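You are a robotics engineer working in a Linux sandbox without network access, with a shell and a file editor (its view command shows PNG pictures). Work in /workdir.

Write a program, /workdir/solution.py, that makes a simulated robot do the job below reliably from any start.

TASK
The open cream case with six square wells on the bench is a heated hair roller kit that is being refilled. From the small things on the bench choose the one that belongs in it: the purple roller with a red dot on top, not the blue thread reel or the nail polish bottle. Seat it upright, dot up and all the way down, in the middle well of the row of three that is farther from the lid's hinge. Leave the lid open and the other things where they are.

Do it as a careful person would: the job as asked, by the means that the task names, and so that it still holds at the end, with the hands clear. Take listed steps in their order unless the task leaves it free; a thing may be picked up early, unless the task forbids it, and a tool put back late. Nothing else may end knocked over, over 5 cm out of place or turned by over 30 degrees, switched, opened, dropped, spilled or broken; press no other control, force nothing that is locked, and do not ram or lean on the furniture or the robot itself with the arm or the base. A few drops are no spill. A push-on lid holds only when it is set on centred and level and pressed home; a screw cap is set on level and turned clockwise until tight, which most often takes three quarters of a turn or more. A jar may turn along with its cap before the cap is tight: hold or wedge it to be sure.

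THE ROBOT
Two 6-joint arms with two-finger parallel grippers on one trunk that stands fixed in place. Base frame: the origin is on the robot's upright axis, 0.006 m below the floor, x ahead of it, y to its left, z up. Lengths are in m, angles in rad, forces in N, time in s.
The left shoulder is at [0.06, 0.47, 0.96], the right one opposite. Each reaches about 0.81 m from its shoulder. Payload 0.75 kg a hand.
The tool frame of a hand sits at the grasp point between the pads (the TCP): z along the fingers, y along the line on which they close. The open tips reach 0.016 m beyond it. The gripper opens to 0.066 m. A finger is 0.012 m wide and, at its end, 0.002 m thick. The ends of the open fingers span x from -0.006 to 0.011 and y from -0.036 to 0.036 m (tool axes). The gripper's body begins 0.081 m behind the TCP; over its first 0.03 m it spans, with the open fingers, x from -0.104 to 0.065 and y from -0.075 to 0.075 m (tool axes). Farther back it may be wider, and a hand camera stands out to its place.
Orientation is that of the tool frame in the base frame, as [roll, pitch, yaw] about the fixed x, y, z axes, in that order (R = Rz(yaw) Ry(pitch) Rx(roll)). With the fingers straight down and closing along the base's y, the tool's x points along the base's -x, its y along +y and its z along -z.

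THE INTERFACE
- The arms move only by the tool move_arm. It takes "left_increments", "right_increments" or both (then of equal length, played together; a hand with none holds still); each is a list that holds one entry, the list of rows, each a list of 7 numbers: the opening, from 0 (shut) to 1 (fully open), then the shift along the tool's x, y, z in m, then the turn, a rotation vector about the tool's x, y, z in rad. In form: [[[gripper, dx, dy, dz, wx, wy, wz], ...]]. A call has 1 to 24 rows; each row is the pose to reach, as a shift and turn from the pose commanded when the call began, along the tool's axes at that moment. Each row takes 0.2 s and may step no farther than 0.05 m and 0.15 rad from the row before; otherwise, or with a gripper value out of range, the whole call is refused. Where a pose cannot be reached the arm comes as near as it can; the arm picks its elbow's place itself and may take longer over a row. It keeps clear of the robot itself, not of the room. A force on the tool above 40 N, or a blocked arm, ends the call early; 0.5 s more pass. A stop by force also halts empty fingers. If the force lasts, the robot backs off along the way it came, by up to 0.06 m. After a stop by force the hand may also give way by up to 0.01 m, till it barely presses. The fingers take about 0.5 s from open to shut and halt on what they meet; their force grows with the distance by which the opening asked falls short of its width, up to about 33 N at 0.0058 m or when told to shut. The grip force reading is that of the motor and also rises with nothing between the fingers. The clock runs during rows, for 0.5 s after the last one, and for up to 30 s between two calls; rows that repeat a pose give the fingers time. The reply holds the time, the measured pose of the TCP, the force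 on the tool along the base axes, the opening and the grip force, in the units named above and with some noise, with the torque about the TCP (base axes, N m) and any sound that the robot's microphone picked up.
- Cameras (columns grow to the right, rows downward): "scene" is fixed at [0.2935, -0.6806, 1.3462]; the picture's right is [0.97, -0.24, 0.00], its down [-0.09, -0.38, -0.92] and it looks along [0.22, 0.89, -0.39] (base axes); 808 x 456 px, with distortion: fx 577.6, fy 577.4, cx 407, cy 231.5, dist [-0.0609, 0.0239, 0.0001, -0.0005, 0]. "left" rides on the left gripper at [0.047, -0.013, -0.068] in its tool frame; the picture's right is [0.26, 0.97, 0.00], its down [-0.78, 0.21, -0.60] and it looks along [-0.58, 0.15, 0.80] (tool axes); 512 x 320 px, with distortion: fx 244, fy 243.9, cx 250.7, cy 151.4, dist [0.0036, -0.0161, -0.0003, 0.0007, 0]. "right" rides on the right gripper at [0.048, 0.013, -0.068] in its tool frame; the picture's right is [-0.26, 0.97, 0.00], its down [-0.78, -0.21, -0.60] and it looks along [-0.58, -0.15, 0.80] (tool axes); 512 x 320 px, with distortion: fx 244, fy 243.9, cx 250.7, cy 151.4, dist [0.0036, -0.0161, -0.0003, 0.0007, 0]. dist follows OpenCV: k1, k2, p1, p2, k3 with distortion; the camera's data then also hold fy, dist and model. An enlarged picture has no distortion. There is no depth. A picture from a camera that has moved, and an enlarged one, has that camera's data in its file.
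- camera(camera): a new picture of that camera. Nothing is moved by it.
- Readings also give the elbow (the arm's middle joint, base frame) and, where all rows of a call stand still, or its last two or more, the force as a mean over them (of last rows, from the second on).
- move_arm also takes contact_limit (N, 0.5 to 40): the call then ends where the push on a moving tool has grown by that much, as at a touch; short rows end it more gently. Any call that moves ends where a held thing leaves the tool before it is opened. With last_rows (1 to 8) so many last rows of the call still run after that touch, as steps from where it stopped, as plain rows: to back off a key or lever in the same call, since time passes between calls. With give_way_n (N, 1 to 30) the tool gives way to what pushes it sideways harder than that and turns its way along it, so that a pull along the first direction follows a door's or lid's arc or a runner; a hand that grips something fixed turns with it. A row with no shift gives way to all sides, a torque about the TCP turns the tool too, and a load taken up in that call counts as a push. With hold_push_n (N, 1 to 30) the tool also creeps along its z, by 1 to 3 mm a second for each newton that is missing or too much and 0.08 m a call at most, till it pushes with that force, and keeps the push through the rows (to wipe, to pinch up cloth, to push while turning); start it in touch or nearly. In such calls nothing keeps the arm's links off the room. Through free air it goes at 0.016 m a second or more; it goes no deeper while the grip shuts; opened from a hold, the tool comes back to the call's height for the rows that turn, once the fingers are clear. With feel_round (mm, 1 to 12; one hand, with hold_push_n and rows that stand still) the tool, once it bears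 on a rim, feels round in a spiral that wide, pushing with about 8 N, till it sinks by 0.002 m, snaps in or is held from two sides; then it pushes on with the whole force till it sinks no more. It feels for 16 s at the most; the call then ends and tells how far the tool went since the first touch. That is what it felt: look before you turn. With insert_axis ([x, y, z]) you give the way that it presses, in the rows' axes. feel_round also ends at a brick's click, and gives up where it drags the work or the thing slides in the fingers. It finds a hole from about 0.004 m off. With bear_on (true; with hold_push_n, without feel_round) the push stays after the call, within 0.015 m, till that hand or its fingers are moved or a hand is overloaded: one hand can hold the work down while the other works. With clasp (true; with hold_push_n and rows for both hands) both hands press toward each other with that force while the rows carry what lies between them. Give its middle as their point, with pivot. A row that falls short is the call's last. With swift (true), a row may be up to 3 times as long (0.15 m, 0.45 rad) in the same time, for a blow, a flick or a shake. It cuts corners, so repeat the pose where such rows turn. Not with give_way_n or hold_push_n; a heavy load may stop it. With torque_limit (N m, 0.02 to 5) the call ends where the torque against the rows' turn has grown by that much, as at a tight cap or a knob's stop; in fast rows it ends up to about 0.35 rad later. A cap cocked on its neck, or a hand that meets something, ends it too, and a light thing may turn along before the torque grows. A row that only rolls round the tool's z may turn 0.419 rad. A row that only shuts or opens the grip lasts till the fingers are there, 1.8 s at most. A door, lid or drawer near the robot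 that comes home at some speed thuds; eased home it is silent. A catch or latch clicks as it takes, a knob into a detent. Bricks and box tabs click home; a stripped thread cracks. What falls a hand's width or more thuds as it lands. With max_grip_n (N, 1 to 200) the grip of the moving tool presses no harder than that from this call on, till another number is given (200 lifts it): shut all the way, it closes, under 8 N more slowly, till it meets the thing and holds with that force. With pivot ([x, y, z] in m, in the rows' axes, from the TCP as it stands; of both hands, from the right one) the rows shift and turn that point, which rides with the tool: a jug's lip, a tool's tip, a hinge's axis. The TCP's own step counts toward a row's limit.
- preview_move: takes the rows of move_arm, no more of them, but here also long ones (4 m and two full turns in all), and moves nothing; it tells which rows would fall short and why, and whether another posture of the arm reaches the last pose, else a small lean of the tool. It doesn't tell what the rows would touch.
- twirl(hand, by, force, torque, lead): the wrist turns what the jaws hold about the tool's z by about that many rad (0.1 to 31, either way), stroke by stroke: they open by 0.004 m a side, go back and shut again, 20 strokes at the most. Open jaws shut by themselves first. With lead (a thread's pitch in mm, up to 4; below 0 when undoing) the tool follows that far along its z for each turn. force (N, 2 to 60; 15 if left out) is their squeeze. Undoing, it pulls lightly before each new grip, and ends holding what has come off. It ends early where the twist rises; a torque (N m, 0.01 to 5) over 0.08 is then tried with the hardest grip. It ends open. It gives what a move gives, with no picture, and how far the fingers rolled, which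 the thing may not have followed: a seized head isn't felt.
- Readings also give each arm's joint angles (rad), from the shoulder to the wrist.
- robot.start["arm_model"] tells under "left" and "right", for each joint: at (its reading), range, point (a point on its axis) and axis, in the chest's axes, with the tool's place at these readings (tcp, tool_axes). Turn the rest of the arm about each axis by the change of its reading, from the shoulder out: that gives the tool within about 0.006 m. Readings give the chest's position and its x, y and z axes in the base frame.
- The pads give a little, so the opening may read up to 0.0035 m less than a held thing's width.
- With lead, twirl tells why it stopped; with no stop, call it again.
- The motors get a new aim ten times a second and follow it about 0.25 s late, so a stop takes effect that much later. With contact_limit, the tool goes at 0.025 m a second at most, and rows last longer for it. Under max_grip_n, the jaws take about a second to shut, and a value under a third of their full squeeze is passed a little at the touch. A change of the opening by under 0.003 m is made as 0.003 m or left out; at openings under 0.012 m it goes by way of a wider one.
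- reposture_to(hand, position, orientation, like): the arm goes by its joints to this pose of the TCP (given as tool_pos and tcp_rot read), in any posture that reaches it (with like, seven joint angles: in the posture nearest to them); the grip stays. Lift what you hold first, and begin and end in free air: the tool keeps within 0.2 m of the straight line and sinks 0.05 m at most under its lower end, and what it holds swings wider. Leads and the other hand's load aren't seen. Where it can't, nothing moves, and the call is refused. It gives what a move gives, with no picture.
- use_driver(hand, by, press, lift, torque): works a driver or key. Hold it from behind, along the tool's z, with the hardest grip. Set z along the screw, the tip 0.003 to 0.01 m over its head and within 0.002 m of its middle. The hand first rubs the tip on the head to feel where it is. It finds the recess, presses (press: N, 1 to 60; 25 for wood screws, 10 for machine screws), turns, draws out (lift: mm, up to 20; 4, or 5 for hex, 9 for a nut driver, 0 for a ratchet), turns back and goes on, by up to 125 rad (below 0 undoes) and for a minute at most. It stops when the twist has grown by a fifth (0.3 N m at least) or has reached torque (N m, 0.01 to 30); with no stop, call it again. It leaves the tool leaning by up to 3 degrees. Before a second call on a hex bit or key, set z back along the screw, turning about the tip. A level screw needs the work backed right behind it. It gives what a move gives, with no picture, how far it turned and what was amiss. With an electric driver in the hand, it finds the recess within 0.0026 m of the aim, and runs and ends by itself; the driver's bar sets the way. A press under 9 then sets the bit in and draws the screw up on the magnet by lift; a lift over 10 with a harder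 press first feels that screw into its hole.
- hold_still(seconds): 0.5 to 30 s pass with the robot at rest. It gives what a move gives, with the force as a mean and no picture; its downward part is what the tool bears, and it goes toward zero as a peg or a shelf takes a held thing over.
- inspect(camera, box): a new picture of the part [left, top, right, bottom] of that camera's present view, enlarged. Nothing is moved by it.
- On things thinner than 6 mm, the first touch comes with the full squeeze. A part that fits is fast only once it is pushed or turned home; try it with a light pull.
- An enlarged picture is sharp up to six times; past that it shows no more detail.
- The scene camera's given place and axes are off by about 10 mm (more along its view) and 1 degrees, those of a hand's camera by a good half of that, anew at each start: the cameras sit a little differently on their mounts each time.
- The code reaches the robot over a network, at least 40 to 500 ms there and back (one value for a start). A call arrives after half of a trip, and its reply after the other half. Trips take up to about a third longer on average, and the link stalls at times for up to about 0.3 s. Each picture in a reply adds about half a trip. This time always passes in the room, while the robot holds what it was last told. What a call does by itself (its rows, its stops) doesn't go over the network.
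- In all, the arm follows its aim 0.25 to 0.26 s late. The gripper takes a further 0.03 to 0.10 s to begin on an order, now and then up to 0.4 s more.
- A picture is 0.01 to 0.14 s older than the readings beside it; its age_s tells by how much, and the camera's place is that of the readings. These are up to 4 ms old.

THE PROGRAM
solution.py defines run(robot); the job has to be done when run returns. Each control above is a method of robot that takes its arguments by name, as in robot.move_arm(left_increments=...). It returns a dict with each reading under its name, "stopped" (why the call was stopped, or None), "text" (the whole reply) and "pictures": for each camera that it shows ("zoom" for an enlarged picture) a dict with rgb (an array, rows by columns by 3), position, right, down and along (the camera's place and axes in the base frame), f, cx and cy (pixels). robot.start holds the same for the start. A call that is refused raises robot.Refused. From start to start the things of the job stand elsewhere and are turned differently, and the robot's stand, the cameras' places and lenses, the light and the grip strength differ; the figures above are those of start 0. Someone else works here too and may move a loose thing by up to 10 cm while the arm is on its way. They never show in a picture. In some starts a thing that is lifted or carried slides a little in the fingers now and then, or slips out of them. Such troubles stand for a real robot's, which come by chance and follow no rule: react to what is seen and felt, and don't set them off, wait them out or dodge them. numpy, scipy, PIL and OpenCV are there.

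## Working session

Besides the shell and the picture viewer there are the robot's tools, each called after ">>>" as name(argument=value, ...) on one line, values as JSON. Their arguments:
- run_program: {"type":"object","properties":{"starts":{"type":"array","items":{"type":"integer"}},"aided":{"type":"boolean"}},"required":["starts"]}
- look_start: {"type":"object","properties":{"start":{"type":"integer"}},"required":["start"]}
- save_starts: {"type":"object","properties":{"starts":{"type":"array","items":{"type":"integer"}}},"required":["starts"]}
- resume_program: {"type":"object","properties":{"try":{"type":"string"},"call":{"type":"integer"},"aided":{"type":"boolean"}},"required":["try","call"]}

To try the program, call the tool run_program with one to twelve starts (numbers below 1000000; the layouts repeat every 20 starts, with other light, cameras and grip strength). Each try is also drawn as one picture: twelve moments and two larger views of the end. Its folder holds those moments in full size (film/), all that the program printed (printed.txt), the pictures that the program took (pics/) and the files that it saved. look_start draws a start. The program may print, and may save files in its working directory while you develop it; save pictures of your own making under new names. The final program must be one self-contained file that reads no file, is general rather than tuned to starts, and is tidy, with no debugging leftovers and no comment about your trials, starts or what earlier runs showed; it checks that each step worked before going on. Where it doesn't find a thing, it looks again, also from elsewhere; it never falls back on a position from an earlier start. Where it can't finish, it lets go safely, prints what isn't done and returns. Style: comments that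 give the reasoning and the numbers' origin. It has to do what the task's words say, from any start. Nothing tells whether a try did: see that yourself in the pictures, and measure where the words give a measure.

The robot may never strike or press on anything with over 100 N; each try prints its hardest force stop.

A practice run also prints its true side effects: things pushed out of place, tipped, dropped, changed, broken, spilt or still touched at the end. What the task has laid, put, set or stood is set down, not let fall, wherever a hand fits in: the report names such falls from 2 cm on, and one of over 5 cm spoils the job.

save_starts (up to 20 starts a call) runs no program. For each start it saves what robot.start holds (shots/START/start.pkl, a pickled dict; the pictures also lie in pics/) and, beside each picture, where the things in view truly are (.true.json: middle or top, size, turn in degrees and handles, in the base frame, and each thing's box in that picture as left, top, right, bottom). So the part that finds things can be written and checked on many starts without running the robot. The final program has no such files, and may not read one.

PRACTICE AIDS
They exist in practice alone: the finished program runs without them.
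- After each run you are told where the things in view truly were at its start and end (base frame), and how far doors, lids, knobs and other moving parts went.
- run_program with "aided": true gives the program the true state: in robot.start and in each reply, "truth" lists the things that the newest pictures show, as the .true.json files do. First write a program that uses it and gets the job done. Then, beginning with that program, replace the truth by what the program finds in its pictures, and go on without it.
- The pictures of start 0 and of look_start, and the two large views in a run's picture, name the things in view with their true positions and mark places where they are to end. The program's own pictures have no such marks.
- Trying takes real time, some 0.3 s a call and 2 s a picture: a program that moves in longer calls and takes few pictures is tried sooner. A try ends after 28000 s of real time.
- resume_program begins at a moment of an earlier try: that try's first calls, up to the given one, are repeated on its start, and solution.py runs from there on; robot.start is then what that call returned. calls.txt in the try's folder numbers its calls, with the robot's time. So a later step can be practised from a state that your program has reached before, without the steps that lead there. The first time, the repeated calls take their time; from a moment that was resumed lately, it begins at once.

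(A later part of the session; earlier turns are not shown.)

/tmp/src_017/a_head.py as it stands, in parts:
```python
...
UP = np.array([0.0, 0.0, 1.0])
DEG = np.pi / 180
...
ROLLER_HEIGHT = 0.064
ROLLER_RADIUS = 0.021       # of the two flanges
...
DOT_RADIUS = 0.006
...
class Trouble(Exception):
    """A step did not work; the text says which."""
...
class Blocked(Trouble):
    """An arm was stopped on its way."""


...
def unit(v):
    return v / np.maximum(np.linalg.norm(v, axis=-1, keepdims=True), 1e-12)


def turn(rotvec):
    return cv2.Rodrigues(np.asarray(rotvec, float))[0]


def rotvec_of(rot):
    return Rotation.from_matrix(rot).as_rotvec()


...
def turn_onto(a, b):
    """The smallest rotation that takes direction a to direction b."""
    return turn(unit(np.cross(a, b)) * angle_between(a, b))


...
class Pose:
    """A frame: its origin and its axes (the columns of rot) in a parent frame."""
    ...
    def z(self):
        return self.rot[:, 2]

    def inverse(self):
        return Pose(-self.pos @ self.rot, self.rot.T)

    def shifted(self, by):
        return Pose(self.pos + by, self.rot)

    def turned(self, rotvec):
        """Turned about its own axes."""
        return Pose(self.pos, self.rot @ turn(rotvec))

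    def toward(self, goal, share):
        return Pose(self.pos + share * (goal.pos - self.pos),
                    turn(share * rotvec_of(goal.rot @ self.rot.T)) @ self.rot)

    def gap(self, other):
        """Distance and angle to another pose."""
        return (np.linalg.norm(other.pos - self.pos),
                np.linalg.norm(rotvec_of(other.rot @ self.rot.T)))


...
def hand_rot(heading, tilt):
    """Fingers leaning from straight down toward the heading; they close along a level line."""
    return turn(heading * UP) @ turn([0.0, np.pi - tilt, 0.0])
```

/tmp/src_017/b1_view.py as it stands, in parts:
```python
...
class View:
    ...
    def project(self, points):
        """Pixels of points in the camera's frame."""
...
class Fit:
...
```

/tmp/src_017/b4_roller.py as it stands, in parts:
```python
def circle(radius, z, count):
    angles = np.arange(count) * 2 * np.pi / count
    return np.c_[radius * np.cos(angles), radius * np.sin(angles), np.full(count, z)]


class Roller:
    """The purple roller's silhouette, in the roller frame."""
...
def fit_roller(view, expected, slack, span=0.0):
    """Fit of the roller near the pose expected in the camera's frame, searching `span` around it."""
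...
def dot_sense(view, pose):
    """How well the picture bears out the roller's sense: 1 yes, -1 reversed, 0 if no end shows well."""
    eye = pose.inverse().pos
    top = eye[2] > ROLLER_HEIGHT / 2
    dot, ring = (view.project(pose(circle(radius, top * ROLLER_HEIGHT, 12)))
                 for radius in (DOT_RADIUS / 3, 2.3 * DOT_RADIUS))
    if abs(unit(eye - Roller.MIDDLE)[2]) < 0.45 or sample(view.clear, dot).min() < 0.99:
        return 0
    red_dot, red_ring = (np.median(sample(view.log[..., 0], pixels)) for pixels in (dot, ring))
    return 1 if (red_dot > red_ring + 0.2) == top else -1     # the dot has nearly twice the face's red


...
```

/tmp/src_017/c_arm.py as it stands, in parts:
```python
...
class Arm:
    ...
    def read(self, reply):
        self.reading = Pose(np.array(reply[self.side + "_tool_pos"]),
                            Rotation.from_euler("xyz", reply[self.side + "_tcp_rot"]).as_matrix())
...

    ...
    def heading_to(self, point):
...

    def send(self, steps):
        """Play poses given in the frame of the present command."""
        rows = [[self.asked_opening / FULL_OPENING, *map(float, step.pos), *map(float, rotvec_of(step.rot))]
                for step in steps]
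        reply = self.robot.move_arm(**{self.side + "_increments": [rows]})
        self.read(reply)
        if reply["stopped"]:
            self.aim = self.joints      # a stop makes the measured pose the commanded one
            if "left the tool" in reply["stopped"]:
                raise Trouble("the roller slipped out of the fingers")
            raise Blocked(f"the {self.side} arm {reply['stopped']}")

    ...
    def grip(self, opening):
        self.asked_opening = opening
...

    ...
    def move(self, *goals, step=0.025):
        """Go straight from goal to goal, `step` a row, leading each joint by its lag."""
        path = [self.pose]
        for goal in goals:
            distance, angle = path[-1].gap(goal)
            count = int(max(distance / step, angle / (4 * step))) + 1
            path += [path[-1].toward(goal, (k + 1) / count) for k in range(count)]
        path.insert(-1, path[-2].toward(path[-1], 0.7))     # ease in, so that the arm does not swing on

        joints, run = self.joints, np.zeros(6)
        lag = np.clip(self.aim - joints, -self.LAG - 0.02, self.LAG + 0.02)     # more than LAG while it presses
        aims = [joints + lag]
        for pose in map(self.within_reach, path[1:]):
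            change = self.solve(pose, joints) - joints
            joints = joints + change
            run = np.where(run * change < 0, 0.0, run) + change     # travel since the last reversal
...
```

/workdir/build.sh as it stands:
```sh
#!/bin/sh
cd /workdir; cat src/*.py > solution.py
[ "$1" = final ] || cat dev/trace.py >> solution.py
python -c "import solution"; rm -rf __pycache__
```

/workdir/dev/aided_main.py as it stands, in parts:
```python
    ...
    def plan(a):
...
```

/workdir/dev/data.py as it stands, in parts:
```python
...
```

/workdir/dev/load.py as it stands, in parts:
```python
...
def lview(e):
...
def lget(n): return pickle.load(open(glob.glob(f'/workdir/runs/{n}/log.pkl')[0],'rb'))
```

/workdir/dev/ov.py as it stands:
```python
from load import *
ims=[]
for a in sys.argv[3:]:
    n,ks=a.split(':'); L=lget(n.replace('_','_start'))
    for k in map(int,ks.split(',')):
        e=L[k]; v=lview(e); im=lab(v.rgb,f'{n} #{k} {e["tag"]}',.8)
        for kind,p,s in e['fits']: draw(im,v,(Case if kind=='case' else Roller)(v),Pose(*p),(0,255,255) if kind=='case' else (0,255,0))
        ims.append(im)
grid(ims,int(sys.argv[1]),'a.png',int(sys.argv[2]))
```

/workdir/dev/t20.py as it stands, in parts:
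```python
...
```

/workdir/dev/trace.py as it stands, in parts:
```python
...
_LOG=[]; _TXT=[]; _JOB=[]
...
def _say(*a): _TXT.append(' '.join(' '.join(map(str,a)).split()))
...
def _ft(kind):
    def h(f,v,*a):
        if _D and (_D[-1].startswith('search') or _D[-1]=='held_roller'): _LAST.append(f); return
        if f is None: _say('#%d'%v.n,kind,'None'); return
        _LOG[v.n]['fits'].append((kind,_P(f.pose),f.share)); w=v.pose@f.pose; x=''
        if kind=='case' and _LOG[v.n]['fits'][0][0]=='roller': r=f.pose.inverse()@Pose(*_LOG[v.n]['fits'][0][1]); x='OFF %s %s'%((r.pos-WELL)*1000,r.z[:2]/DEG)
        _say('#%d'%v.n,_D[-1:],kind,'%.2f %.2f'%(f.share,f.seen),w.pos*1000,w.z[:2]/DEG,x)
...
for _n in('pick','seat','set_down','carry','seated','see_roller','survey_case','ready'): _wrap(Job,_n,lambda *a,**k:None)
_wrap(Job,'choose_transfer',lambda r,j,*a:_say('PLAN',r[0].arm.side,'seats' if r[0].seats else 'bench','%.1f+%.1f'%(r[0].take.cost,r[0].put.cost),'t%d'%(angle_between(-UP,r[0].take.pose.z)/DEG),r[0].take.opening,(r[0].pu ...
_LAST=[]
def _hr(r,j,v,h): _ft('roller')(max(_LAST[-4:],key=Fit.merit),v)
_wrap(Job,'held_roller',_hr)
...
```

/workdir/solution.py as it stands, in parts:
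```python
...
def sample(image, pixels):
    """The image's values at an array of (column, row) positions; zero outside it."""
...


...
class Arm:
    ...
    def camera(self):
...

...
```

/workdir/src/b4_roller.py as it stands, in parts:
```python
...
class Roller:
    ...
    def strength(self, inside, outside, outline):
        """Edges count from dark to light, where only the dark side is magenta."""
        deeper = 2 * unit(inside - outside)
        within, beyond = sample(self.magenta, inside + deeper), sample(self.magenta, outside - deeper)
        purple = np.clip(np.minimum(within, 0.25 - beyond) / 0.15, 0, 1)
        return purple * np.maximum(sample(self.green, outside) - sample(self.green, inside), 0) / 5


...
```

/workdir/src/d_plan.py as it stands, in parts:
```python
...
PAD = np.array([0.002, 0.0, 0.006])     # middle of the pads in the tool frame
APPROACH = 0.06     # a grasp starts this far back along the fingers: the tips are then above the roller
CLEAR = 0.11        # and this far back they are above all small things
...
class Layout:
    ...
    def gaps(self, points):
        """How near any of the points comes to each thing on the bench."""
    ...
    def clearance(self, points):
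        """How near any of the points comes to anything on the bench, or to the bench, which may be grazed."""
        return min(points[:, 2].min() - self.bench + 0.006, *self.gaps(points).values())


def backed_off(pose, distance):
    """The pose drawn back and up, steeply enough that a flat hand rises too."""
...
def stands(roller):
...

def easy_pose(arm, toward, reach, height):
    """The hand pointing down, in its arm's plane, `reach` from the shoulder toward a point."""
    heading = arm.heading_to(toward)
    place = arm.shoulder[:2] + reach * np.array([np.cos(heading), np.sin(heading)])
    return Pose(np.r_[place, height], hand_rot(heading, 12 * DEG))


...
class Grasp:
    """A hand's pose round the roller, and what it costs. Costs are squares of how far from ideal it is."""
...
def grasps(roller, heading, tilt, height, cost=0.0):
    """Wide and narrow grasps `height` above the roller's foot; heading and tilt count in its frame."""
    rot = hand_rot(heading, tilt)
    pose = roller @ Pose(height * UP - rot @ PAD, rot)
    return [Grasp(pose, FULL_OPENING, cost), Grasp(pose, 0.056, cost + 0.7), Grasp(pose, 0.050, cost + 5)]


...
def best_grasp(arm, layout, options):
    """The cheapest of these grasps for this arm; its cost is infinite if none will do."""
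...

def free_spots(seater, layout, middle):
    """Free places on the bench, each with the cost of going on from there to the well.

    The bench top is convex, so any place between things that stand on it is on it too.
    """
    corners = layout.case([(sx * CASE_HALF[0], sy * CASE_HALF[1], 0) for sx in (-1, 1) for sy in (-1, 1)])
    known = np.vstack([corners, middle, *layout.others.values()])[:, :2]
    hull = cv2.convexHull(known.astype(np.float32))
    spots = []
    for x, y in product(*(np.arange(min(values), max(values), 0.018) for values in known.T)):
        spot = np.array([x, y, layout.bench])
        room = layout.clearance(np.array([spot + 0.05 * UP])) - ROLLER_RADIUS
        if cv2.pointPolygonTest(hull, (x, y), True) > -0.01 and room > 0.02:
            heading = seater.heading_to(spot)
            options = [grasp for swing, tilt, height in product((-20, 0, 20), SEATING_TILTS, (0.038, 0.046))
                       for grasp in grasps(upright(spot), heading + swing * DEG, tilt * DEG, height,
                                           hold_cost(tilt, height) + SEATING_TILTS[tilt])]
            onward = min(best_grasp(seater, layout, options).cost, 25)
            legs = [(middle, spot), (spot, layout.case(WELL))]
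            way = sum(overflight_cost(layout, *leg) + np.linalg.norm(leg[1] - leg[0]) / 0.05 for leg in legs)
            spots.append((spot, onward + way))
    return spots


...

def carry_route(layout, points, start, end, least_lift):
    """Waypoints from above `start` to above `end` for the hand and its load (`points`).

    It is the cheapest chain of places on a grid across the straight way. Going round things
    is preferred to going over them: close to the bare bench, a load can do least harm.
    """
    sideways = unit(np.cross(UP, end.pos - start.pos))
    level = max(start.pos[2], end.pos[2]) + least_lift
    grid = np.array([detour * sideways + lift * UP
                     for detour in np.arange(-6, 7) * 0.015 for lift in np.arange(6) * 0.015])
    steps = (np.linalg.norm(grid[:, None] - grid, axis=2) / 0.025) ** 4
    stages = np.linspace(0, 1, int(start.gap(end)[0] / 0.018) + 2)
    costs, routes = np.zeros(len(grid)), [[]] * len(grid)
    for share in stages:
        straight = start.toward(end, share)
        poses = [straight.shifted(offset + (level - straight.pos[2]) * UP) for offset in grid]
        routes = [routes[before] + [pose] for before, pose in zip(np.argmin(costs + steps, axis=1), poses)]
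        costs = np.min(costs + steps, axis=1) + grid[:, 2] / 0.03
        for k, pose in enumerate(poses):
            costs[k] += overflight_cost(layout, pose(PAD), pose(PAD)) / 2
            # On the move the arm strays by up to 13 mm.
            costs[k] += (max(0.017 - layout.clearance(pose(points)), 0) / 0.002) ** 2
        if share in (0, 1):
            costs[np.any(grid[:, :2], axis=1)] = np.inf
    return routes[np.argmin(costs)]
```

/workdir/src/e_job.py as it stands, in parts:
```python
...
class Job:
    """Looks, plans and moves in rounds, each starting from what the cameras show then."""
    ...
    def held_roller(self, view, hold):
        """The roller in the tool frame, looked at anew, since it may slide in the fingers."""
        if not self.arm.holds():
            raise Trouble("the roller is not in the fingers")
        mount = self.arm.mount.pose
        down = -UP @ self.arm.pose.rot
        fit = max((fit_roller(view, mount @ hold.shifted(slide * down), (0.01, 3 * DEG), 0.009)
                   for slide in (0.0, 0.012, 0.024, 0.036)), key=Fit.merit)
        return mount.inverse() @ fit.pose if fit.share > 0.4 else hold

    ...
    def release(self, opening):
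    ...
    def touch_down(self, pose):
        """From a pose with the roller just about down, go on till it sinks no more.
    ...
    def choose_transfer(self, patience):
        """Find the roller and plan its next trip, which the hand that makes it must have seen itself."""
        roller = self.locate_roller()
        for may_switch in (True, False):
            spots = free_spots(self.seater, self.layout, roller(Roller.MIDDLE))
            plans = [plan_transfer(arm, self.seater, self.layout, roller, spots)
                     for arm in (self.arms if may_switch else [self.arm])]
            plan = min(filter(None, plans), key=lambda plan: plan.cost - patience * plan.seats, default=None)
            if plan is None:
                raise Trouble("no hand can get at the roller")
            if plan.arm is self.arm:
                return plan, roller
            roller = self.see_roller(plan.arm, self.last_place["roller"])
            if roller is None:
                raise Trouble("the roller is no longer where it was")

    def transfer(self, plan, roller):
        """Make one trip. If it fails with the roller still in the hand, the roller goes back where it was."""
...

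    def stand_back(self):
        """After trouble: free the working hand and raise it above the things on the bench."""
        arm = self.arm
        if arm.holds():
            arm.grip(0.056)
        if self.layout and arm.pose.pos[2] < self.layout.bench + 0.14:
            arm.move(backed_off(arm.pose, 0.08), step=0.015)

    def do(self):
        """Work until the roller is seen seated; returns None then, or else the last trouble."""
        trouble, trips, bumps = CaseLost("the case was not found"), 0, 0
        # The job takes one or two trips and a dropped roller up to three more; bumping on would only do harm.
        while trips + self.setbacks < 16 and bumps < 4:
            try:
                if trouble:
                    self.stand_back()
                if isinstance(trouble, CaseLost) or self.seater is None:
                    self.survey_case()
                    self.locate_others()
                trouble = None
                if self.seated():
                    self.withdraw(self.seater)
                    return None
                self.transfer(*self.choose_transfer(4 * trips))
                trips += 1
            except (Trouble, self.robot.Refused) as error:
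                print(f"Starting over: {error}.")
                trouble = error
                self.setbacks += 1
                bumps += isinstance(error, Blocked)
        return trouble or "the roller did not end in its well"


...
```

```bash
cd /workdir && python - <<'EOF'
def edit(path, pairs):
    s=open(path).read()
    for a,b in pairs:
        assert s.count(a)==1,(path,a,s.count(a))
        s=s.replace(a,b)
    open(path,'w').write(s)
edit('src/b4_roller.py',[
('''        """Edges count from dark to light, where only the dark side is magenta."""
''','''        """Edges count where only the inside is magenta: from dark to light, or by hue alone against a shadow."""
'''),
('''        return purple * np.maximum(sample(self.green, outside) - sample(self.green, inside), 0) / 5
''','''        lighter, purpler = (sample(image, outside) - sample(image, inside) for image in (self.green, self.magenta))
        return purple * np.maximum(lighter / 5, -5 * purpler).clip(0)
''')])
edit('src/c_arm.py',[
('''    def send(self, steps):
''','''    def roll(self, pose):
        """How far the hand is turned about its fingers from closing square to the arm's plane."""
        plain = turn_onto(-UP, pose.z) @ hand_rot(self.heading_to(pose.pos), 0.0)
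        return rotvec_of(plain.T @ pose.rot)[2]

    def line(self, start, end, step):
        """Poses on the way to `end`. A wide roll is halved first, as its shorter way may cross the wrist's stop."""
        if abs(self.roll(end) - self.roll(start)) > 120 * DEG:
            middle = Pose((start.pos + end.pos) / 2, turn_onto(start.z, start.z + end.z) @ start.rot)
            middle = middle.turned(((self.roll(start) + self.roll(end)) / 2 - self.roll(middle)) * UP)
            return self.line(start, middle, step) + self.line(middle, end, step)
        distance, angle = start.gap(end)
        count = int(max(distance / step, angle / (4 * step))) + 1
        return [start.toward(end, (k + 1) / count) for k in range(count)]

    def send(self, steps):
'''),
('''            distance, angle = path[-1].gap(goal)
            count = int(max(distance / step, angle / (4 * step))) + 1
            path += [path[-1].toward(goal, (k + 1) / count) for k in range(count)]
''','''            path += self.line(path[-1], goal, step)
''')])
edit('src/d_plan.py',[
('''APPROACH = 0.06 ''','''TIP = np.array([0.004, 0.0, 0.016])     # and of the shut fingers' end
APPROACH = 0.06 '''),
('''        """How near any of the points comes to anything on the bench, or to the bench, which may be grazed."""
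        return min(points[:, 2].min() - self.bench + 0.006, *self.gaps(points).values())
''','''        """How near any of the points comes to anything. The bench may be grazed, so its gap counts for more."""
        return min(4 * (points[:, 2].min() - self.bench + 0.004), *self.gaps(points).values())
'''),
('''    pose = roller @ Pose(height * UP - rot @ PAD, rot)
''','''    # A lying roller is taken 5 mm below its axis, where the tips nearly touch the bench, to leave it room to slide.
    pose = (roller @ Pose(height * UP - rot @ PAD, rot)).shifted(-0.005 * lies(roller) * UP)
'''),
('''def easy_pose(''','''def lies(roller):
    return abs(roller.z[2]) < np.sin(5 * DEG)


def easy_pose('''),
('''def carry_route(''','''def plan_rolling(arm, layout, roller):
    """Where the shut fingers press on a lying roller, and their stroke that rolls it toward more room.

    The roller goes half as far as the fingers, which begin as far behind its crest as they end before it.
    """
    points = roller(np.vstack(Roller.SOLIDS))
    across = 0.032 * unit(np.cross(UP, roller.z))
    stroke = max((across, -across), key=lambda way: min(layout.gaps(points + way / 2).values()))
    place = roller(Roller.MIDDLE) + ROLLER_RADIUS * UP - stroke / 4
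    rots = [turn([x, y, 0.0]) @ hand_rot(arm.heading_to(place), 0.0)
            for x, y in product(np.arange(-50, 51, 10) * DEG, repeat=2)]
    return best_grasp(arm, layout, [Grasp(Pose(place - rot @ TIP, rot), 0.0, 1 + rot[2, 2]) for rot in rots]), stroke


def carry_route(''')])
edit('src/e_job.py',[
('''        """Find the roller and plan its next trip, which the hand that makes it must have seen itself."""
''','''        """The roller's next trip (None if no hand gets round it), and its pose as seen by the hand for that trip."""
'''),
('''            if plan is None:
                raise Trouble("no hand can get at the roller")
            if plan.arm is self.arm:
''','''            if plan is None or plan.arm is self.arm:
'''),
('''    def stand_back(self):
''','''    def roll_clear(self, roller):
        """Make room for the fingers beside a roller that has fallen against something."""
        arm = self.arm
        press, stroke = plan_rolling(arm, self.layout, roller)
        if not lies(roller) or np.isinf(press.cost):
            raise Blocked("no hand can get at the roller")
        arm.grip(0.0)
        arm.move(backed_off(press.pose, APPROACH), backed_off(press.pose, 0.02))
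        self.touch_down(press.pose)
        arm.move(arm.pose.shifted(stroke - 0.005 * UP), step=0.005)
        self.release(0.0)

    def stand_back(self):
'''),
('''                self.transfer(*self.choose_transfer(4 * trips))
''','''                plan, roller = self.choose_transfer(4 * trips)
                if plan:
                    self.transfer(plan, roller)
                else:
                    self.roll_clear(roller)
''')])
edit('src/a_head.py',[('"""An arm was stopped on its way."""','"""An arm was stopped on its way, or has no way."""')])
edit('dev/trace.py',[("lambda r,j,*a:_say('PLAN',r[0].arm","lambda r,j,*a:_say('PLAN none') if r[0] is None else _say('PLAN',r[0].arm")])
EOF
./build.sh; cd dev; python t20.py | head -5; cat > t21.py <<'EOF'
from load import *
import glob,collections
np.set_printoptions(precision=2,suppress=True)
import solution as S
new=Roller.strength
def old(self, inside, outside, outline):
    deeper = 2 * unit(inside - outside)
    within, beyond = sample(self.magenta, inside + deeper), sample(self.magenta, outside - deeper)
    purple = np.clip(np.minimum(within, 0.25 - beyond) / 0.15, 0, 1)
    return purple * np.maximum(sample(self.green, outside) - sample(self.green, inside), 0) / 5
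R=collections.defaultdict(list); rng=np.random.default_rng(0)
for d in sorted(glob.glob('../runs/01[678]*')):
    L=lget(d[8:])
    for k,e in enumerate(L):
        for kind,p,s in e['fits'][:1]:
            if kind!='roller' or s<.3: continue
            v=lview(e); st=Pose(*p).shifted(rng.normal(0,.002,3)); o=[]
            for fn in (old,new):
                Roller.strength=fn; o.append(fit_roller(v,st,(.01,3*DEG),.009))
            dd=((v.pose@o[1].pose).pos-(v.pose@o[0].pose).pos)*1000
            R[e['tag'].split('/')[-1]].append(np.r_[dd,o[0].share,o[1].share])
            if np.abs(dd).max()>2.5: print(d[8:],k,e['tag'],dd,'%.2f %.2f'%(o[0].share,o[1].share))
for t,r in R.items(): r=np.array(r); print(t,len(r),r.mean(0),r.std(0),r[:,3:].min(0))
EOF
python t21.py
```

```text
12 0.85 1.00 [ 0.577 -0.038  0.866] [-0.992 -0.107  0.068] 0.8470999310323641 0.8755345344543457
13 0.79 1.00 [ 0.577 -0.039  0.865] [-0.989 -0.105  0.103] 0.8022909652389312 0.8732092380523682
14 0.76 1.00 [ 0.582 -0.041  0.865] [-0.993 -0.112  0.048] 0.7687275410872384 0.693821907043457
56 0.86 1.00 [ 0.576 -0.039  0.866] [-0.99  -0.107  0.096] 0.862907460644652 0.7145333290100098
59 0.83 1.00 [ 0.578 -0.039  0.865] [-0.99  -0.108  0.087] 0.8388865793345145 0.7575132846832275
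017_start155 6 choose_transfer/see_roller [ 3.8  1.4 -3.9] 0.63 0.83
018_start167 28 seated [-0.7  3.2  1.4] 0.53 0.63
018_start170 23 choose_transfer/see_roller [ 2.7 -0.1 -1.1] 0.94 0.96
018_start170 44 choose_transfer/see_roller [ 4.   3.9 -3.5] 0.56 0.57
018_start170 50 choose_transfer/see_roller [ 7.3  5.  -5.5] 0.61 0.67
018_start170 56 choose_transfer/see_roller [ 4.1  4.6 -3.8] 0.63 0.66
018_start170 59 choose_transfer/see_roller [-6.4  0.7  2.9] 0.58 0.56
018_start170 64 choose_transfer/see_roller [ 3.  -0.5 -1.5] 0.96 0.96
018_start174 11 choose_transfer/see_roller [ 1.9 -3.2 -5.4] 0.80 0.93
see_roller 125 [ 0.3  0.1 -0.2  0.9  0.9] [1.2 0.8 1.  0.1 0.1] [0.6 0.6]
pick 224 [ 0.  -0.1  0.   0.9  0.9] [0.2 0.2 0.2 0.1 0.1] [0.5 0.5]
carry 101 [0.  0.  0.  0.9 0.9] [0.1 0.1 0.2 0.1 0. ] [0.7 0.8]
seat 124 [ 0.  -0.   0.   0.9  0.9] [0.3 0.2 0.1 0.  0. ] [0.7 0.7]
seated 33 [-0.   0.  -0.   0.8  0.9] [0.2 0.6 0.4 0.1 0.1] [0.5 0.5]
```

```bash
cd /workdir && grep hold_still runs/018_start170/calls.txt runs/018_start171/calls.txt; python - <<'EOF'
import pickle,glob
d=pickle.load(open(sorted(glob.glob('/workdir/shots/*/start.pkl'))[0],'rb'))
open('/workdir/dev/resume.py','w').write('''
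# ---- dev shim: fills in what a resumed start lacks
_run2=run
def run(robot):
    s=robot.start
    s.setdefault('arm_model',%r)
    s['pictures']={c:robot.camera(camera=c)['pictures'][c] for c in ('left','right')}
    _run2(robot)
'''%(d['arm_model'],))
EOF
./build.sh; cat dev/resume.py >> solution.py; sed -n 22,30p runs/018_start170/calls.txt
```

```text
runs/018_start170/calls.txt:24 54.8 s hold_still
runs/018_start171/calls.txt:23 41.3 s hold_still
22 52.0 s move_arm
23 53.1 s move_arm
24 54.8 s hold_still
25 56.9 s move_arm
26 59.4 s move_arm
27 59.6 s camera
28 61.4 s move_arm
29 61.6 s camera
30 64.6 s move_arm
```

>>> resume_program(try="018_start170", call=26)

```text
start 170: the program ran to its end; ended at 398 s after 151 calls; force stops 0; side effects: thread reel tipped; thread reel was pushed out of place; picture: runs/021_start170/film.png
truly, at the start (base frame, m): hair roller middle [0.622, -0.095, 0.873], turned -131.0 degrees; roller set front middle well top [0.51, 0.091, 0.885], turned -88.0 degrees; lid middle [0.39, -0.134, 0.891], turned -178.0 degrees; nail polish bottle middle [0.39, -0.134, 0.858], turned -178.0 degrees; thread reel middle [0.385, -0.024, 0.861], turned -178.0 degrees; roller set switch middle [0.471, 0.029, 0.867], turned to -0.0 degrees (shut 0.0, open 16.0); polishing brush middle [0.552, 0.308, 0.966], turned to 0.0 degrees (shut 0.0, open 360.0); heated roller set middle [0.541, 0.092, 0.87], turned -88.0 degrees; shoe duster middle [0.522, -0.266, 0.844], its own corners [[0.648, -0.186, 0.846], [0.392, -0.204, 0.844], [0.397, -0.336, 0.844], [0.653, -0.318, 0.846]], 100% lying open; shoe polisher middle [0.55, 0.378, 0.958], turned -88.0 degrees; heated roller set lid middle [0.669, 0.097, 0.967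], turned to 97.3 degrees (shut 0.0, open 100.0); locker three door middle [0.559, 0.077, 1.425], turned to 0.0 degrees (shut 0.0, open 88.0)
truly, at the end (base frame, m): hair roller middle [0.513, 0.089, 0.917], turned 5.0 degrees; roller set front middle well top [0.51, 0.091, 0.885], turned -88.0 degrees; lid middle [0.39, -0.134, 0.891], turned -178.0 degrees; nail polish bottle middle [0.39, -0.134, 0.858], turned -178.0 degrees; polishing brush middle [0.552, 0.308, 0.966], turned to 0.0 degrees (shut 0.0, open 360.0); shoe polisher middle [0.55, 0.378, 0.958], turned -88.0 degrees; thread reel middle [0.384, -0.024, 0.855], turned 171.0 degrees; shoe duster middle [0.522, -0.266, 0.844], its own corners [[0.648, -0.186, 0.846], [0.392, -0.204, 0.844], [0.397, -0.336, 0.844], [0.653, -0.318, 0.846]], 100% lying open; roller set switch middle [0.471, 0.029, 0.867], turned to -0.0 degrees (shut 0.0, open 16.0); heated roller set middle [0.541, 0.092, 0.87], turned -88.0 degrees; heated roller set lid middle [0.669, 0.097, 0.967], turned to 97.4 degrees (shut 0.0, open 100.0); valet bench left top drawer middle [0.456, 0.471, 0.698], slid to 0.0 (shut 0.0, open 0.32); locker two door middle [0.549, 0.337, 1.425], turned to 0.0 degrees (shut 0.0, open 88.0)
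truly, parts that move: roller set switch turns from 0 (shut) to 16 (open) degrees: -0 at the start, -0 to -0 on the way, -0 at the end; polishing brush turns from 0 (shut) to 360 (open) degrees: 0 at the start, 0 to 0 on the way, 0 at the end; heated roller set lid turns from 0 (shut) to 100 (open) degrees: 97.3 at the start, 97.3 to 97.4 on the way, 97.4 at the end; locker three door turns from 0 (shut) to 88 (open) degrees: 0 at the start, 0 to 0 on the way, 0 at the end; locker two door turns from 0 (shut) to 88 (open) degrees: 0 at the start, 0 to 0 on the way, 0 at the end; valet bench left top drawer slides from 0 (shut) to 320 (open) mm: 0 at the start, 0 to 0 on the way, 0 at the end; shoe polisher switch turns from 0 (shut) to 16 (open) degrees: -0 at the start, -0 to -0 on the way, -0 at the end; valet bench right door turns from 0 (shut) to 100 (open) degrees: 0 at the start, 0 to 0 on the way, 0 at the end
Starting over: no hand can get at the roller.
The roller is seated in the front middle well.
```

>>> resume_program(try="018_start171", call=25)

```text
start 171: the program ran to its end; ended at 462 s after 203 calls; force stops 1, the hardest at 40 N; side effects: none; picture: runs/022_start171/film.png
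truly, at the start (base frame, m): hair roller middle [0.664, -0.065, 0.884], turned -13.0 degrees; roller set front middle well top [0.509, 0.086, 0.896], turned -86.0 degrees; lid middle [0.395, -0.142, 0.902], turned -176.0 degrees; nail polish bottle middle [0.395, -0.142, 0.869], turned -176.0 degrees; thread reel middle [0.387, -0.032, 0.872], turned -176.0 degrees; roller set switch middle [0.471, 0.023, 0.878], turned to -0.0 degrees (shut 0.0, open 16.0); heated roller set middle [0.54, 0.088, 0.881], turned -86.0 degrees; polishing brush middle [0.545, 0.304, 0.977], turned to 0.0 degrees (shut 0.0, open 360.0); shoe duster middle [0.531, -0.27, 0.855], its own corners [[0.655, -0.187, 0.857], [0.399, -0.212, 0.855], [0.408, -0.344, 0.855], [0.663, -0.319, 0.857]], 100% lying open; shoe polisher switch middle [0.46, 0.423, 0.952], turned to -0.0 degrees (shut 0.0, open 16.0); heated roller set lid middle [0.664, 0.096, 0.981], turned to 93.9 degrees (shut 0.0, open 100.0); shoe polisher middle [0.541, 0.374, 0.968], turned -86.0 degrees
truly, at the end (base frame, m): hair roller middle [0.508, 0.088, 0.928], turned 152.0 degrees; roller set front middle well top [0.509, 0.086, 0.896], turned -86.0 degrees; lid middle [0.395, -0.142, 0.902], turned -176.0 degrees; shoe polisher switch middle [0.46, 0.423, 0.952], turned to -0.0 degrees (shut 0.0, open 16.0); nail polish bottle middle [0.395, -0.142, 0.869], turned -176.0 degrees; polishing brush middle [0.545, 0.304, 0.977], turned to 0.0 degrees (shut 0.0, open 360.0); shoe polisher middle [0.541, 0.374, 0.968], turned -86.0 degrees; thread reel middle [0.393, 0.007, 0.872], turned 174.0 degrees; shoe duster middle [0.531, -0.27, 0.855], its own corners [[0.655, -0.187, 0.856], [0.399, -0.212, 0.855], [0.408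, -0.344, 0.855], [0.663, -0.319, 0.857]], 100% lying open; heated roller set middle [0.54, 0.088, 0.881], turned -86.0 degrees; roller set switch middle [0.471, 0.023, 0.878], turned to -0.0 degrees (shut 0.0, open 16.0); heated roller set lid middle [0.664, 0.096, 0.981], turned to 94.0 degrees (shut 0.0, open 100.0); valet bench left top drawer middle [0.445, 0.464, 0.709], slid to 0.0 (shut 0.0, open 0.32); locker two door middle [0.541, 0.333, 1.435], turned to 0.0 degrees (shut 0.0, open 88.0)
truly, parts that move: roller set switch turns from 0 (shut) to 16 (open) degrees: -0 at the start, -0 to -0 on the way, -0 at the end; polishing brush turns from 0 (shut) to 360 (open) degrees: 0 at the start, 0 to 0 on the way, 0 at the end; shoe polisher switch turns from 0 (shut) to 16 (open) degrees: -0 at the start, -0 to -0 on the way, -0 at the end; heated roller set lid turns from 0 (shut) to 100 (open) degrees: 93.9 at the start, 93.9 to 94 on the way, 94 at the end; locker three door turns from 0 (shut) to 88 (open) degrees: 0 at the start, 0 to 0 on the way, 0 at the end; locker two door turns from 0 (shut) to 88 (open) degrees: 0 at the start, 0 to 0 on the way, 0 at the end; valet bench left top drawer slides from 0 (shut) to 320 (open) mm: 0 at the start, 0 to 0 on the way, 0 at the end; locker four door turns from 0 (shut) to 88 (open) degrees: 0 at the start, 0 to 0 on the way, 0 at the end
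Starting over: the right arm fell short.
Starting over: the right arm fell short.
Starting over: the roller slipped out of the fingers.
Starting over: the roller slipped out of the fingers.
Starting over: the roller slipped out of the fingers.
The roller is seated in the front middle well.
```

```bash
cd /workdir && for d in runs/02[12]*; do echo == $d; grep -A9 -m1 'PLAN none' $d/trace.txt | cut -c1-110; grep -n -E "PLAN|^!|see_roller" $d/trace.txt | cut -c1-100 | head -30; done
```

```text
== runs/021_start170
PLAN none
move l [ 283 -35 1028] t35 s550 err [ 0.1 -0.3 0.9]
move l [ 296 285 1056] t11 s389 err [-0.1 1.1 1.3]
move r [459 -93 956] t15 s532 err [ 0.5 -0.9 2.4]
#11 spot roller[569 -38]
#11 ['see_roller'] roller 0.88 1.00 [544.1 -41.1 868.6] [56.8 5.7]
#11 spot
PLAN none
GRIP right 0.0 0.0
move r [562 -48 907] t50 s513 err [ 1. -0.3 0.9]
32:#10 ['see_roller'] roller 0.84 1.00 [535.7 -32.8 865. ] [57.1 1.3]
34:PLAN none
39:#11 ['see_roller'] roller 0.88 1.00 [544.1 -41.1 868.6] [56.8 5.7]
41:PLAN none
51:#12 ['see_roller'] roller 1.00 1.00 [552.9 -78.9 858.5] [56.8 7.2]
53:PLAN right bench 31.5+80.2 t22 0.056 [423 -75 857] {'reel': [389, -26], 'bottle': [395, -136]}
71:#18 ['see_roller'] roller 0.72 1.00 [ 438.5 -110.1 856.7] [-15.7 55.1]
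73:PLAN left bench 15.4+19.4 t31 0.066 [409 -79 874] {'reel': [391, -27], 'bottle': [395, -136]}
90:#24 ['see_roller'] roller 0.79 1.00 [403.3 -68. 836.3] [ 0.3 -0.9]
95:#25 ['see_roller'] roller 0.93 1.00 [396.1 -68. 840.3] [ 1.3 -0.6]
97:PLAN right bench 39.6+79.5 t70 0.066 [410 -58 857] {'reel': [391, -23], 'bottle': [394, -134]}
117:#32 ['see_roller'] roller 0.83 1.00 [459.4 -94.9 856.3] [-36.1 44.5]
122:#33 ['see_roller'] roller 0.93 1.00 [452.9 -94.7 860.3] [-36.1 44.5]
125:#34 ['see_roller'] roller 0.89 1.00 [452.9 -95.2 860.3] [-21.3 50.5]
128:#35 ['see_roller'] roller 0.87 1.00 [453. -93.6 860. ] [-35.9 44.7]
131:#36 ['see_roller'] roller 1.00 1.00 [412.8 -44.3 858.8] [ 36.9 -43.8]
134:#37 ['see_roller'] roller 0.94 1.00 [454.8 -93.5 859.5] [-37. 43.7]
136:PLAN right bench 10.9+17.5 t40 0.056 [404 27 887] {'reel': [390, -24], 'bottle': [387, -131]}
154:#43 ['see_roller'] roller 0.96 1.00 [401.7 30.4 837.3] [ 0.5 -0.5]
156:PLAN left seats 1.3+0.8 t29 0.066 [513 89 932] {'reel': [390, -24], 'bottle': [387, -131]}
== runs/022_start171
PLAN none
GRIP right 0.0 0.0
move r [621 -44 918] t56 s544 err [-0.9 0.7 4.7]
move r [631 -34 904] t56 s556 err [-0.4 1.8 5.3]
move r [631 -34 904] t56 s556 err [-0.4 2. 4.6]
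move r [623 -63 904] t57 s532 err [-0.5 1.6 -3.6]
GRIP right 0.0 0.0
move r [ 568 -116 978] t56 s473 err [-0.9 -0.1 0.1]
move r [ 496 -104 975] t20 s540 err [-0.4 0.1 0. ]
#7 spot roller[ 589 -113]?
18:#6 ['see_roller'] roller 0.92 1.00 [668.2 -42.7 871.4] [-55.3 14.9]
20:PLAN none
30:#7 ['see_roller'] roller 0.98 0.82 [ 648.6 -122.3 871. ] [-55.4 14.6]
34:#8 ['see_roller'] roller 0.98 1.00 [ 647.4 -121.9 870.7] [-55.4 14.6]
36:PLAN right bench 34.4+83.4 t31 0.056 [413 -74 870] {'reel': [388, -31], 'bottle': [399, -144]}
47:! move the right arm stopped in row 7 (right hand): the force on the tool passed its limit at 40 
48:! set_down the right arm stopped in row 7 (right hand): the force on the tool passed its limit at
53:! move the right arm fell short
54:! set_down the right arm fell short
56:! move the right arm fell short
61:#16 ['see_roller'] roller 0.96 0.96 [ 622.2 -113. 849.7] [-0.1 0.3]
64:#17 ['see_roller'] roller 0.97 1.00 [ 619.7 -112.7 848.8] [ 0.9 -0.8]
69:#18 ['see_roller'] roller 0.96 1.00 [ 622.4 -111.2 850. ] [1.4 0.7]
71:PLAN right bench 25.9+78.7 t70 0.066 [422 -82 870] {'reel': [388, -31], 'bottle': [399, -144]}
78:! move the roller slipped out of the fingers
79:! carry the roller slipped out of the fingers
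83:#22 ['see_roller'] roller 0.97 1.00 [ 612. -165.5 850.3] [1.7 0.7]
85:PLAN right bench 26.1+76.4 t70 0.066 [422 -85 870] {'reel': [388, -31], 'bottle': [399, -144]}
105:#29 ['see_roller'] roller 0.86 1.00 [ 434.4 -124. 870.5] [-15.1 55.3]
110:#30 ['see_roller'] roller 0.70 1.00 [ 437.9 -124.3 872. ] [-14.7 55.4]
113:#31 ['see_roller'] roller 0.69 1.00 [ 437.6 -124.1 870.9] [-14.6 55.4]
116:#32 ['see_roller'] roller 0.92 1.00 [ 440.6 -121.2 868.7] [-15. 55.3]
118:PLAN right bench 20.3+29.1 t22 0.066 [396 36 877] {'reel': [385, -32], 'bottle': [399, -144]}
125:! move the roller slipped out of the fingers
126:! carry the roller slipped out of the fingers
131:#36 ['see_roller'] roller 0.90 1.00 [425.6 -79.3 849.6] [ 0.6 -0.6]
136:#37 ['see_roller'] roller 0.91 1.00 [429.2 -80.3 850.3] [1.3 1.1]
138:PLAN right bench 39.6+79.0 t70 0.066 [408 -65 870] {'reel': [388, -29], 'bottle': [399, -141]}
147:! move the roller slipped out of the fingers
148:! carry the roller slipped out of the fingers
```

```bash
cd /workdir/dev && cat t13.py; python ov.py 3 420 021_170:12,18,24,25,32,36; sed -n 36,56p ../runs/022_start171/trace.txt | cut -c1-100
```

```text
from plantest import *
rng=np.random.default_rng(int(sys.argv[1])); V=len(sys.argv)>3
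def choose(L,R,lay,ro,trips):
    sp=free_spots(L,lay,ro(Roller.MIDDLE)); return min(filter(None,[plan_transfer(a,L,lay,ro,sp) for a in(L,R)]),key=lambda p:p.cost-4*trips*p.seats,default=None)
for k in range(int(sys.argv[2])):
    i=rng.integers(20); L,R,lay,foot=setup(i); t=time.time()
    while 1:
        a=rng.uniform(0,2*np.pi); ax=np.array([np.cos(a),np.sin(a),0]); u=rng.uniform()
        m=foot+u*(lay.case((-.13,-.04,-.058))-foot)+np.r_[rng.normal(size=2)*.025,.021]; ro=Roller.placed(m,ax)
        if min(lay.gaps(ro(np.vstack(Roller.SOLIDS+[circle(.02,z,12) for z in(.02,.032,.044)]))).values())>0: break
    out=['%d %s ax%d'%(i,(lay.case.inverse()(m)[:2]*1000).astype(int),(a/DEG+180)%360-180)]
    for trips in range(4):
        p=choose(L,R,lay,ro,trips)
        if p is None: out.append('NONE'); break
        if p.seats: out.append('seat%d'%p.cost); break
        ro=p.put.pose@p.take.pose.inverse()@ro; lean=angle_between(ro.z,UP)/DEG
        out.append(ft(p,lay) if V else '%s%d+%d lean%d'%(p.arm.side[0],p.take.cost,p.put.cost,round(lean)))
        if lean<20: ro=upright(np.r_[ro.pos[:2],lay.bench])
    print(*out,'%ds'%(time.time()-t),sep=' | ',flush=True)
PLAN right bench 34.4+83.4 t31 0.056 [413 -74 870] {'reel': [388, -31], 'bottle': [399, -144]}
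move r [ 573 -110 924] t31 s558 err [-0.9 0.6 -0.7]
#9 ['pick'] roller 0.89 0.81 [ 588.8 -104.4 870.9] [ 55.5 -14.3]
move r [ 601 -108 869] t31 s570 err [0.4 1.4 2.7]
#10 ['pick'] roller 0.87 0.76 [ 588.9 -105.2 874. ] [ 55.5 -14.1]
GRIP right 0.0 0.0395
#11 ['pick'] roller 0.92 0.51 [ 590.9 -103.8 873.3] [ 55.5 -14.3]
move r [ 558 -108 971] t31 s561 err [-0.7 -1.7 -3.7]
#12 ['carry'] roller 0.25 1.00 [538.1 -94.1 925.2] [ 55.8 -13.2]
move r [413 -74 890] t29 s569 err [-1.8 6.6 20.6]
#13 ['carry'] roller 0.27 1.00 [403.1 -49.3 861.9] [ 37.2 -43.5]
! move the right arm stopped in row 7 (right hand): the force on the tool passed its limit at 40 N (
! set_down the right arm stopped in row 7 (right hand): the force on the tool passed its limit at 40
move r [ 393 -41 1006] t31 s609 err [-15.2 -20.4 -0.6]
#14 ['carry'] roller 0.26 1.00 [377.4 -43. 961.2] [ 29.3 -49.2]
move r [ 603 -106 891] t31 s576 err [ 2.9 4.2 16.8]
#15 ['carry'] roller 0.37 1.00 [594.5 -84.5 865.5] [ 55.1 -15.8]
! move the right arm fell short
! set_down the right arm fell short
GRIP right 0.056 0.0556
! move the right arm fell short
```

View /workdir/dev/a.png

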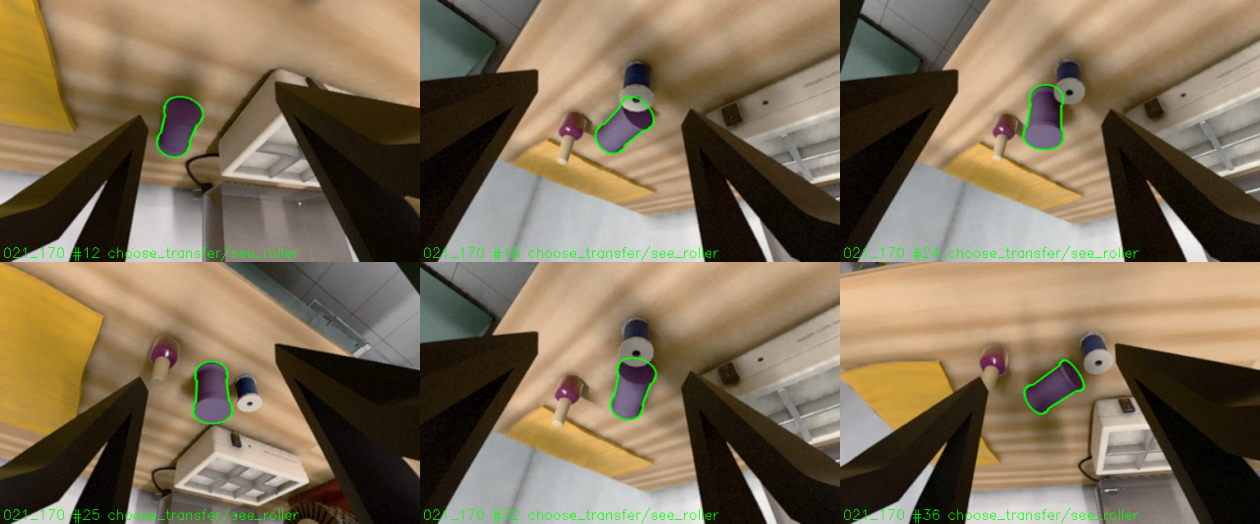

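```bash
cd /workdir && grep -rh -i "commanded" runs/*/printed.txt | cut -c1-220 | sed 's/[0-9]\+/N/g' | sort | uniq -c | sort -rn | head -5; cd dev; cat > t22.py <<'EOF'
from load import *
import glob
np.set_printoptions(precision=2,suppress=True,linewidth=160)
rows=[];names=[]
for d in sorted(glob.glob('../runs/01[5678]*')+glob.glob('../runs/02[12]*')):
    L=lget(d[8:])
    for k,e in enumerate(L):
        if not e['tag'].endswith(('see_roller','seated')): continue
        for kind,p,s in e['fits'][:1]:
            if kind!='roller' or s<.55: continue
            view=lview(e); pose=Pose(*p)
            if not dot_sense(view,pose): continue
            eye = pose.inverse().pos; top = eye[2] > ROLLER_HEIGHT / 2
            dot, ring = (np.median(sample(view.log,view.project(pose(circle(radius, top * ROLLER_HEIGHT, 12)))),axis=0) for radius in (DOT_RADIUS / 3, 2.3 * DOT_RADIUS))
            rows.append(np.r_[dot-ring,dot@[1,-2,1],ring@[1,-2,1]]); names.append((d[8:],k))
r=np.array(rows); yes=r[:,0]>.2
for m in (yes,~yes): print(m.sum(),np.percentile(r[m],[0,3,50,97,100],axis=0),sep='\n')
for n,x in zip(names,r):
    if x[3]<.2 or .08<x[0]<.35: print(n,x)
EOF
python t22.py
```

```text
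      9 Starting over: the left arm stopped in row N (left hand): the force on the tool passed its limit at N N (the readings are from after the stop); the commanded pose is now the measured one.
      4 Starting over: the right arm was stopped: stopped in row N (right hand): the held thing left the tool; the commanded pose is now the measured one.
      3 Starting over: the right arm was stopped: stopped in row N (right hand): the force on the tool passed its limit at N N (the readings are from after the stop); the commanded pose is now the measured one.
      3 Starting over: the left arm stopped in row N (left hand): the arm was blocked (hand on something outside); the commanded pose is now the measured one.
      3 <run_path>.Trouble: the right arm was stopped: stopped in row N (right hand): the held thing left the tool; the commanded pose is now the measured one
120
[[ 0.2  -1.49 -2.08 -0.08  0.23]
 [ 0.46 -1.43 -1.82  0.16  0.28]
 [ 0.55 -0.81 -1.18  1.38  0.51]
 [ 0.71  0.67  0.    2.81  0.97]
 [ 0.84  1.17  0.81  2.95  1.03]]
43
[[-0.17 -0.26 -0.19  0.4   0.41]
 [-0.09 -0.12 -0.11  0.45  0.46]
 [-0.    0.   -0.01  0.76  0.75]
 [ 0.18  0.32  0.27  1.45  1.46]
 [ 0.18  0.32  0.3   1.49  1.48]]
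('018_start165', 21) [ 0.63 -0.08 -1.28 -0.03  0.46]
('018_start170', 44) [0.18 0.32 0.3  0.51 0.67]
('018_start170', 50) [0.18 0.32 0.27 0.52 0.7 ]
('018_start170', 56) [0.2  0.36 0.32 0.49 0.69]
('018_start170', 59) [0.18 0.31 0.27 0.52 0.69]
('018_start171', 24) [ 0.72  0.66 -0.38 -0.08  0.9 ]
('018_start171', 35) [0.84 1.17 0.81 0.06 0.76]
('021_start170', 18) [0.34 0.67 0.26 0.25 1.01]
('022_start171', 32) [ 0.74  0.76 -0.19  0.03  1.  ]
```

```bash
cd /workdir && cat > dev/edit.py <<'EOF'
def edit(path, pairs):
    s=open(path).read()
    for a,b in pairs:
        assert s.count(a)==1,(path,a,s.count(a))
        s=s.replace(a,b)
    open(path,'w').write(s)
EOF
(cd dev; python t13.py 5 24 > /tmp/before.txt); PYTHONPATH=dev python - <<'EOF'
from edit import edit
edit('src/b4_roller.py',[
('''    red_dot, red_ring = (np.median(sample(view.log[..., 0], pixels)) for pixels in (dot, ring))
    return 1 if (red_dot > red_ring + 0.2) == top else -1     # the dot has nearly twice the face's red
''','''    red, green, _ = np.median(sample(view.log, dot), axis=0) - np.median(sample(view.log, ring), axis=0)
    # The dot has nearly twice the face's red and half its green. An end that is neither dotted nor plain is hidden.
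    dotted, plain = red > max(green, 0) + 0.25, max(abs(red), abs(green)) < 0.15
    return (int(dotted) - int(plain)) * (1 if top else -1)
''')])
edit('src/d_plan.py',[
('def free_spots(seater, layout, middle):','def free_spots(seater, layout, roller):'),
('''    corners = layout.case([(sx''','''    middle = roller(Roller.MIDDLE)
    corners = layout.case([(sx'''),
('''            spots.append((spot, onward + way))
''','''            # Turning the roller over takes room for the whole hand, and it may rock or roll when let go.
            crowding = 0 if stands(roller) else (max(0.055 - room, 0) / 0.005) ** 2
            spots.append((spot, onward + way + crowding))
''')])
edit('src/e_job.py',[
('free_spots(self.seater, self.layout, roller(Roller.MIDDLE))','free_spots(self.seater, self.layout, roller)'),
('since it may slide in the fingers."""','since it may slide or swing in the fingers."""'),
('''        fit = max((fit_roller(view, mount @ hold.shifted(slide * down), (0.01, 3 * DEG), 0.009)
                   for slide in (0.0, 0.012, 0.024, 0.036)), key=Fit.merit)
''','''        fits = [fit_roller(view, mount @ hold.shifted(slide * down), (0.01, 3 * DEG), 0.009)
                for slide in (0.0, 0.012, 0.024, 0.036)]
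        if max(fit.share for fit in fits) < 0.6:    # a right fit has 0.7 or more
            swung = [Pose(PAD + slide * down, turn([0.0, angle, 0.0])) @ hold.shifted(-PAD)
                     for angle in np.arange(-90, 91, 20) * DEG for slide in (0.0, 0.012)]
            fits += [fit_roller(view, mount @ pose, (0.01, 10 * DEG), 0.009) for pose in swung]
        fit = max(fits, key=Fit.merit)
''')])
edit('dev/t13.py',[('free_spots(L,lay,ro(Roller.MIDDLE))','free_spots(L,lay,ro)')])
edit('dev/trace.py',[("max(_LAST[-4:],key=Fit.merit),v)","max([f for f,n in _LAST if n==v.n],key=Fit.merit),v)"),("_LAST.append(f)","_LAST.append((f,v.n))")])
EOF
./build.sh; cd dev; (python t13.py 5 24 > /tmp/after.txt &
python t22.py | grep -E '^[0-9(]'; cat > t23.py <<'EOF'
from load import *
import time
L=lget('022_start171'); e=L[11]; mount=Pose(*e['mount']); hold=mount.inverse()@Pose(*e['fits'][0][1])
class A:
    holds=lambda s:True
for k in (12,13,14,15):
    j=Job.__new__(Job); j.arm=A(); j.arm.mount=Fit(mount,1,1); v=lview(L[k]); j.arm.pose=v.pose@mount
    import solution as S; S._LOG.append(dict(fits=[])); v.n=len(S._LOG)-1; t=time.time(); j.held_roller(v,hold); print(S._TXT[-1],time.time()-t)
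EOF
python t23.py; wait); paste -d'\n' /tmp/before.txt /tmp/after.txt | sed 's/ | [0-9]*s$//' | uniq | cut -c1-110
```

```text
114
39
('018_start165', 21) [ 0.63 -0.08 -1.28 -0.03  0.46]
13 [-110 -121] ax0 | r21+28 lean15 | seat2
13 [-110 -121] ax0 | r21+48 lean15 | r0+15 lean0 | seat4
16 [-170  -56] ax-9 | l24+21 lean15 | seat1
16 [-170  -56] ax-9 | l24+23 lean15 | seat1
12 [ -12 -177] ax-116 | r1+15 lean0 | seat2
9 [-143  -57] ax81 | seat19
15 [ -18 -124] ax0 | NONE
14 [-152  -56] ax116 | seat9
5 [-144  -53] ax161 | seat13
13 [ -56 -166] ax-72 | r7+16 lean0 | seat2
13 [ -56 -166] ax-72 | r7+37 lean0 | seat15
15 [ -12 -143] ax-54 | NONE
0 [ -93 -162] ax-14 | r27+38 lean15 | seat8
0 [ -93 -162] ax-14 | r25+47 lean15 | r2+13 lean0 | seat2
15 [  52 -129] ax-4 | NONE
8 [ -31 -236] ax145 | r10+18 lean15 | seat1
8 [ -31 -236] ax145 | r10+24 lean15 | seat6
11 [  98 -121] ax-170 | NONE
2 [  68 -257] ax20 | r22+72 lean90 | r12+20 lean15 | seat1
2 [  68 -257] ax20 | r18+80 lean90 | r9+19 lean15 | seat6
4 [ -74 -124] ax-39 | NONE
18 [ -90 -124] ax-50 | r21+12 lean0 | seat1
18 [ -90 -124] ax-50 | r19+22 lean15 | seat5
18 [ -77 -129] ax2 | r34+63 lean90 | r10+26 lean15 | seat4
18 [ -77 -129] ax2 | r34+87 lean90 | seat16
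11 [ 147 -142] ax73 | NONE
2 [  -3 -148] ax125 | r27+26 lean15 | seat3
17 [-120  -82] ax-77 | l32+81 lean90 | l25+25 lean15 | seat1
17 [-120  -82] ax-77 | l32+108 lean90 | l25+48 lean15 | seat1
0 [ -45 -173] ax-63 | r28+39 lean15 | seat8
0 [ -45 -173] ax-63 | r28+46 lean15 | r0+14 lean0 | seat2
6 [-151  -60] ax-98 | r5+21 lean0 | seat2
6 [-151  -60] ax-98 | r5+24 lean0 | seat2
14 [-118 -107] ax-97 | l141+77 lean90 | l25+24 lean15 | seat1
14 [-118 -107] ax-97 | l141+100 lean90 | l25+45 lean15 | seat1
1 [ -86 -191] ax-138 | r11+23 lean15 | seat1
1 [ -86 -191] ax-138 | r11+25 lean15 | seat5Traceback (most recent call last):
  File "/workdir/dev/t23.py", line 8, in <module>
    import solution as S; S._LOG.append(dict(fits=[])); v.n=len(S._LOG)-1; t=time.time(); j.held_roller(v,hold); print(S._TXT[-1],time.time()-t)
                                                                                                                       ~~~~~~^^^^
IndexError: list index out of range
```

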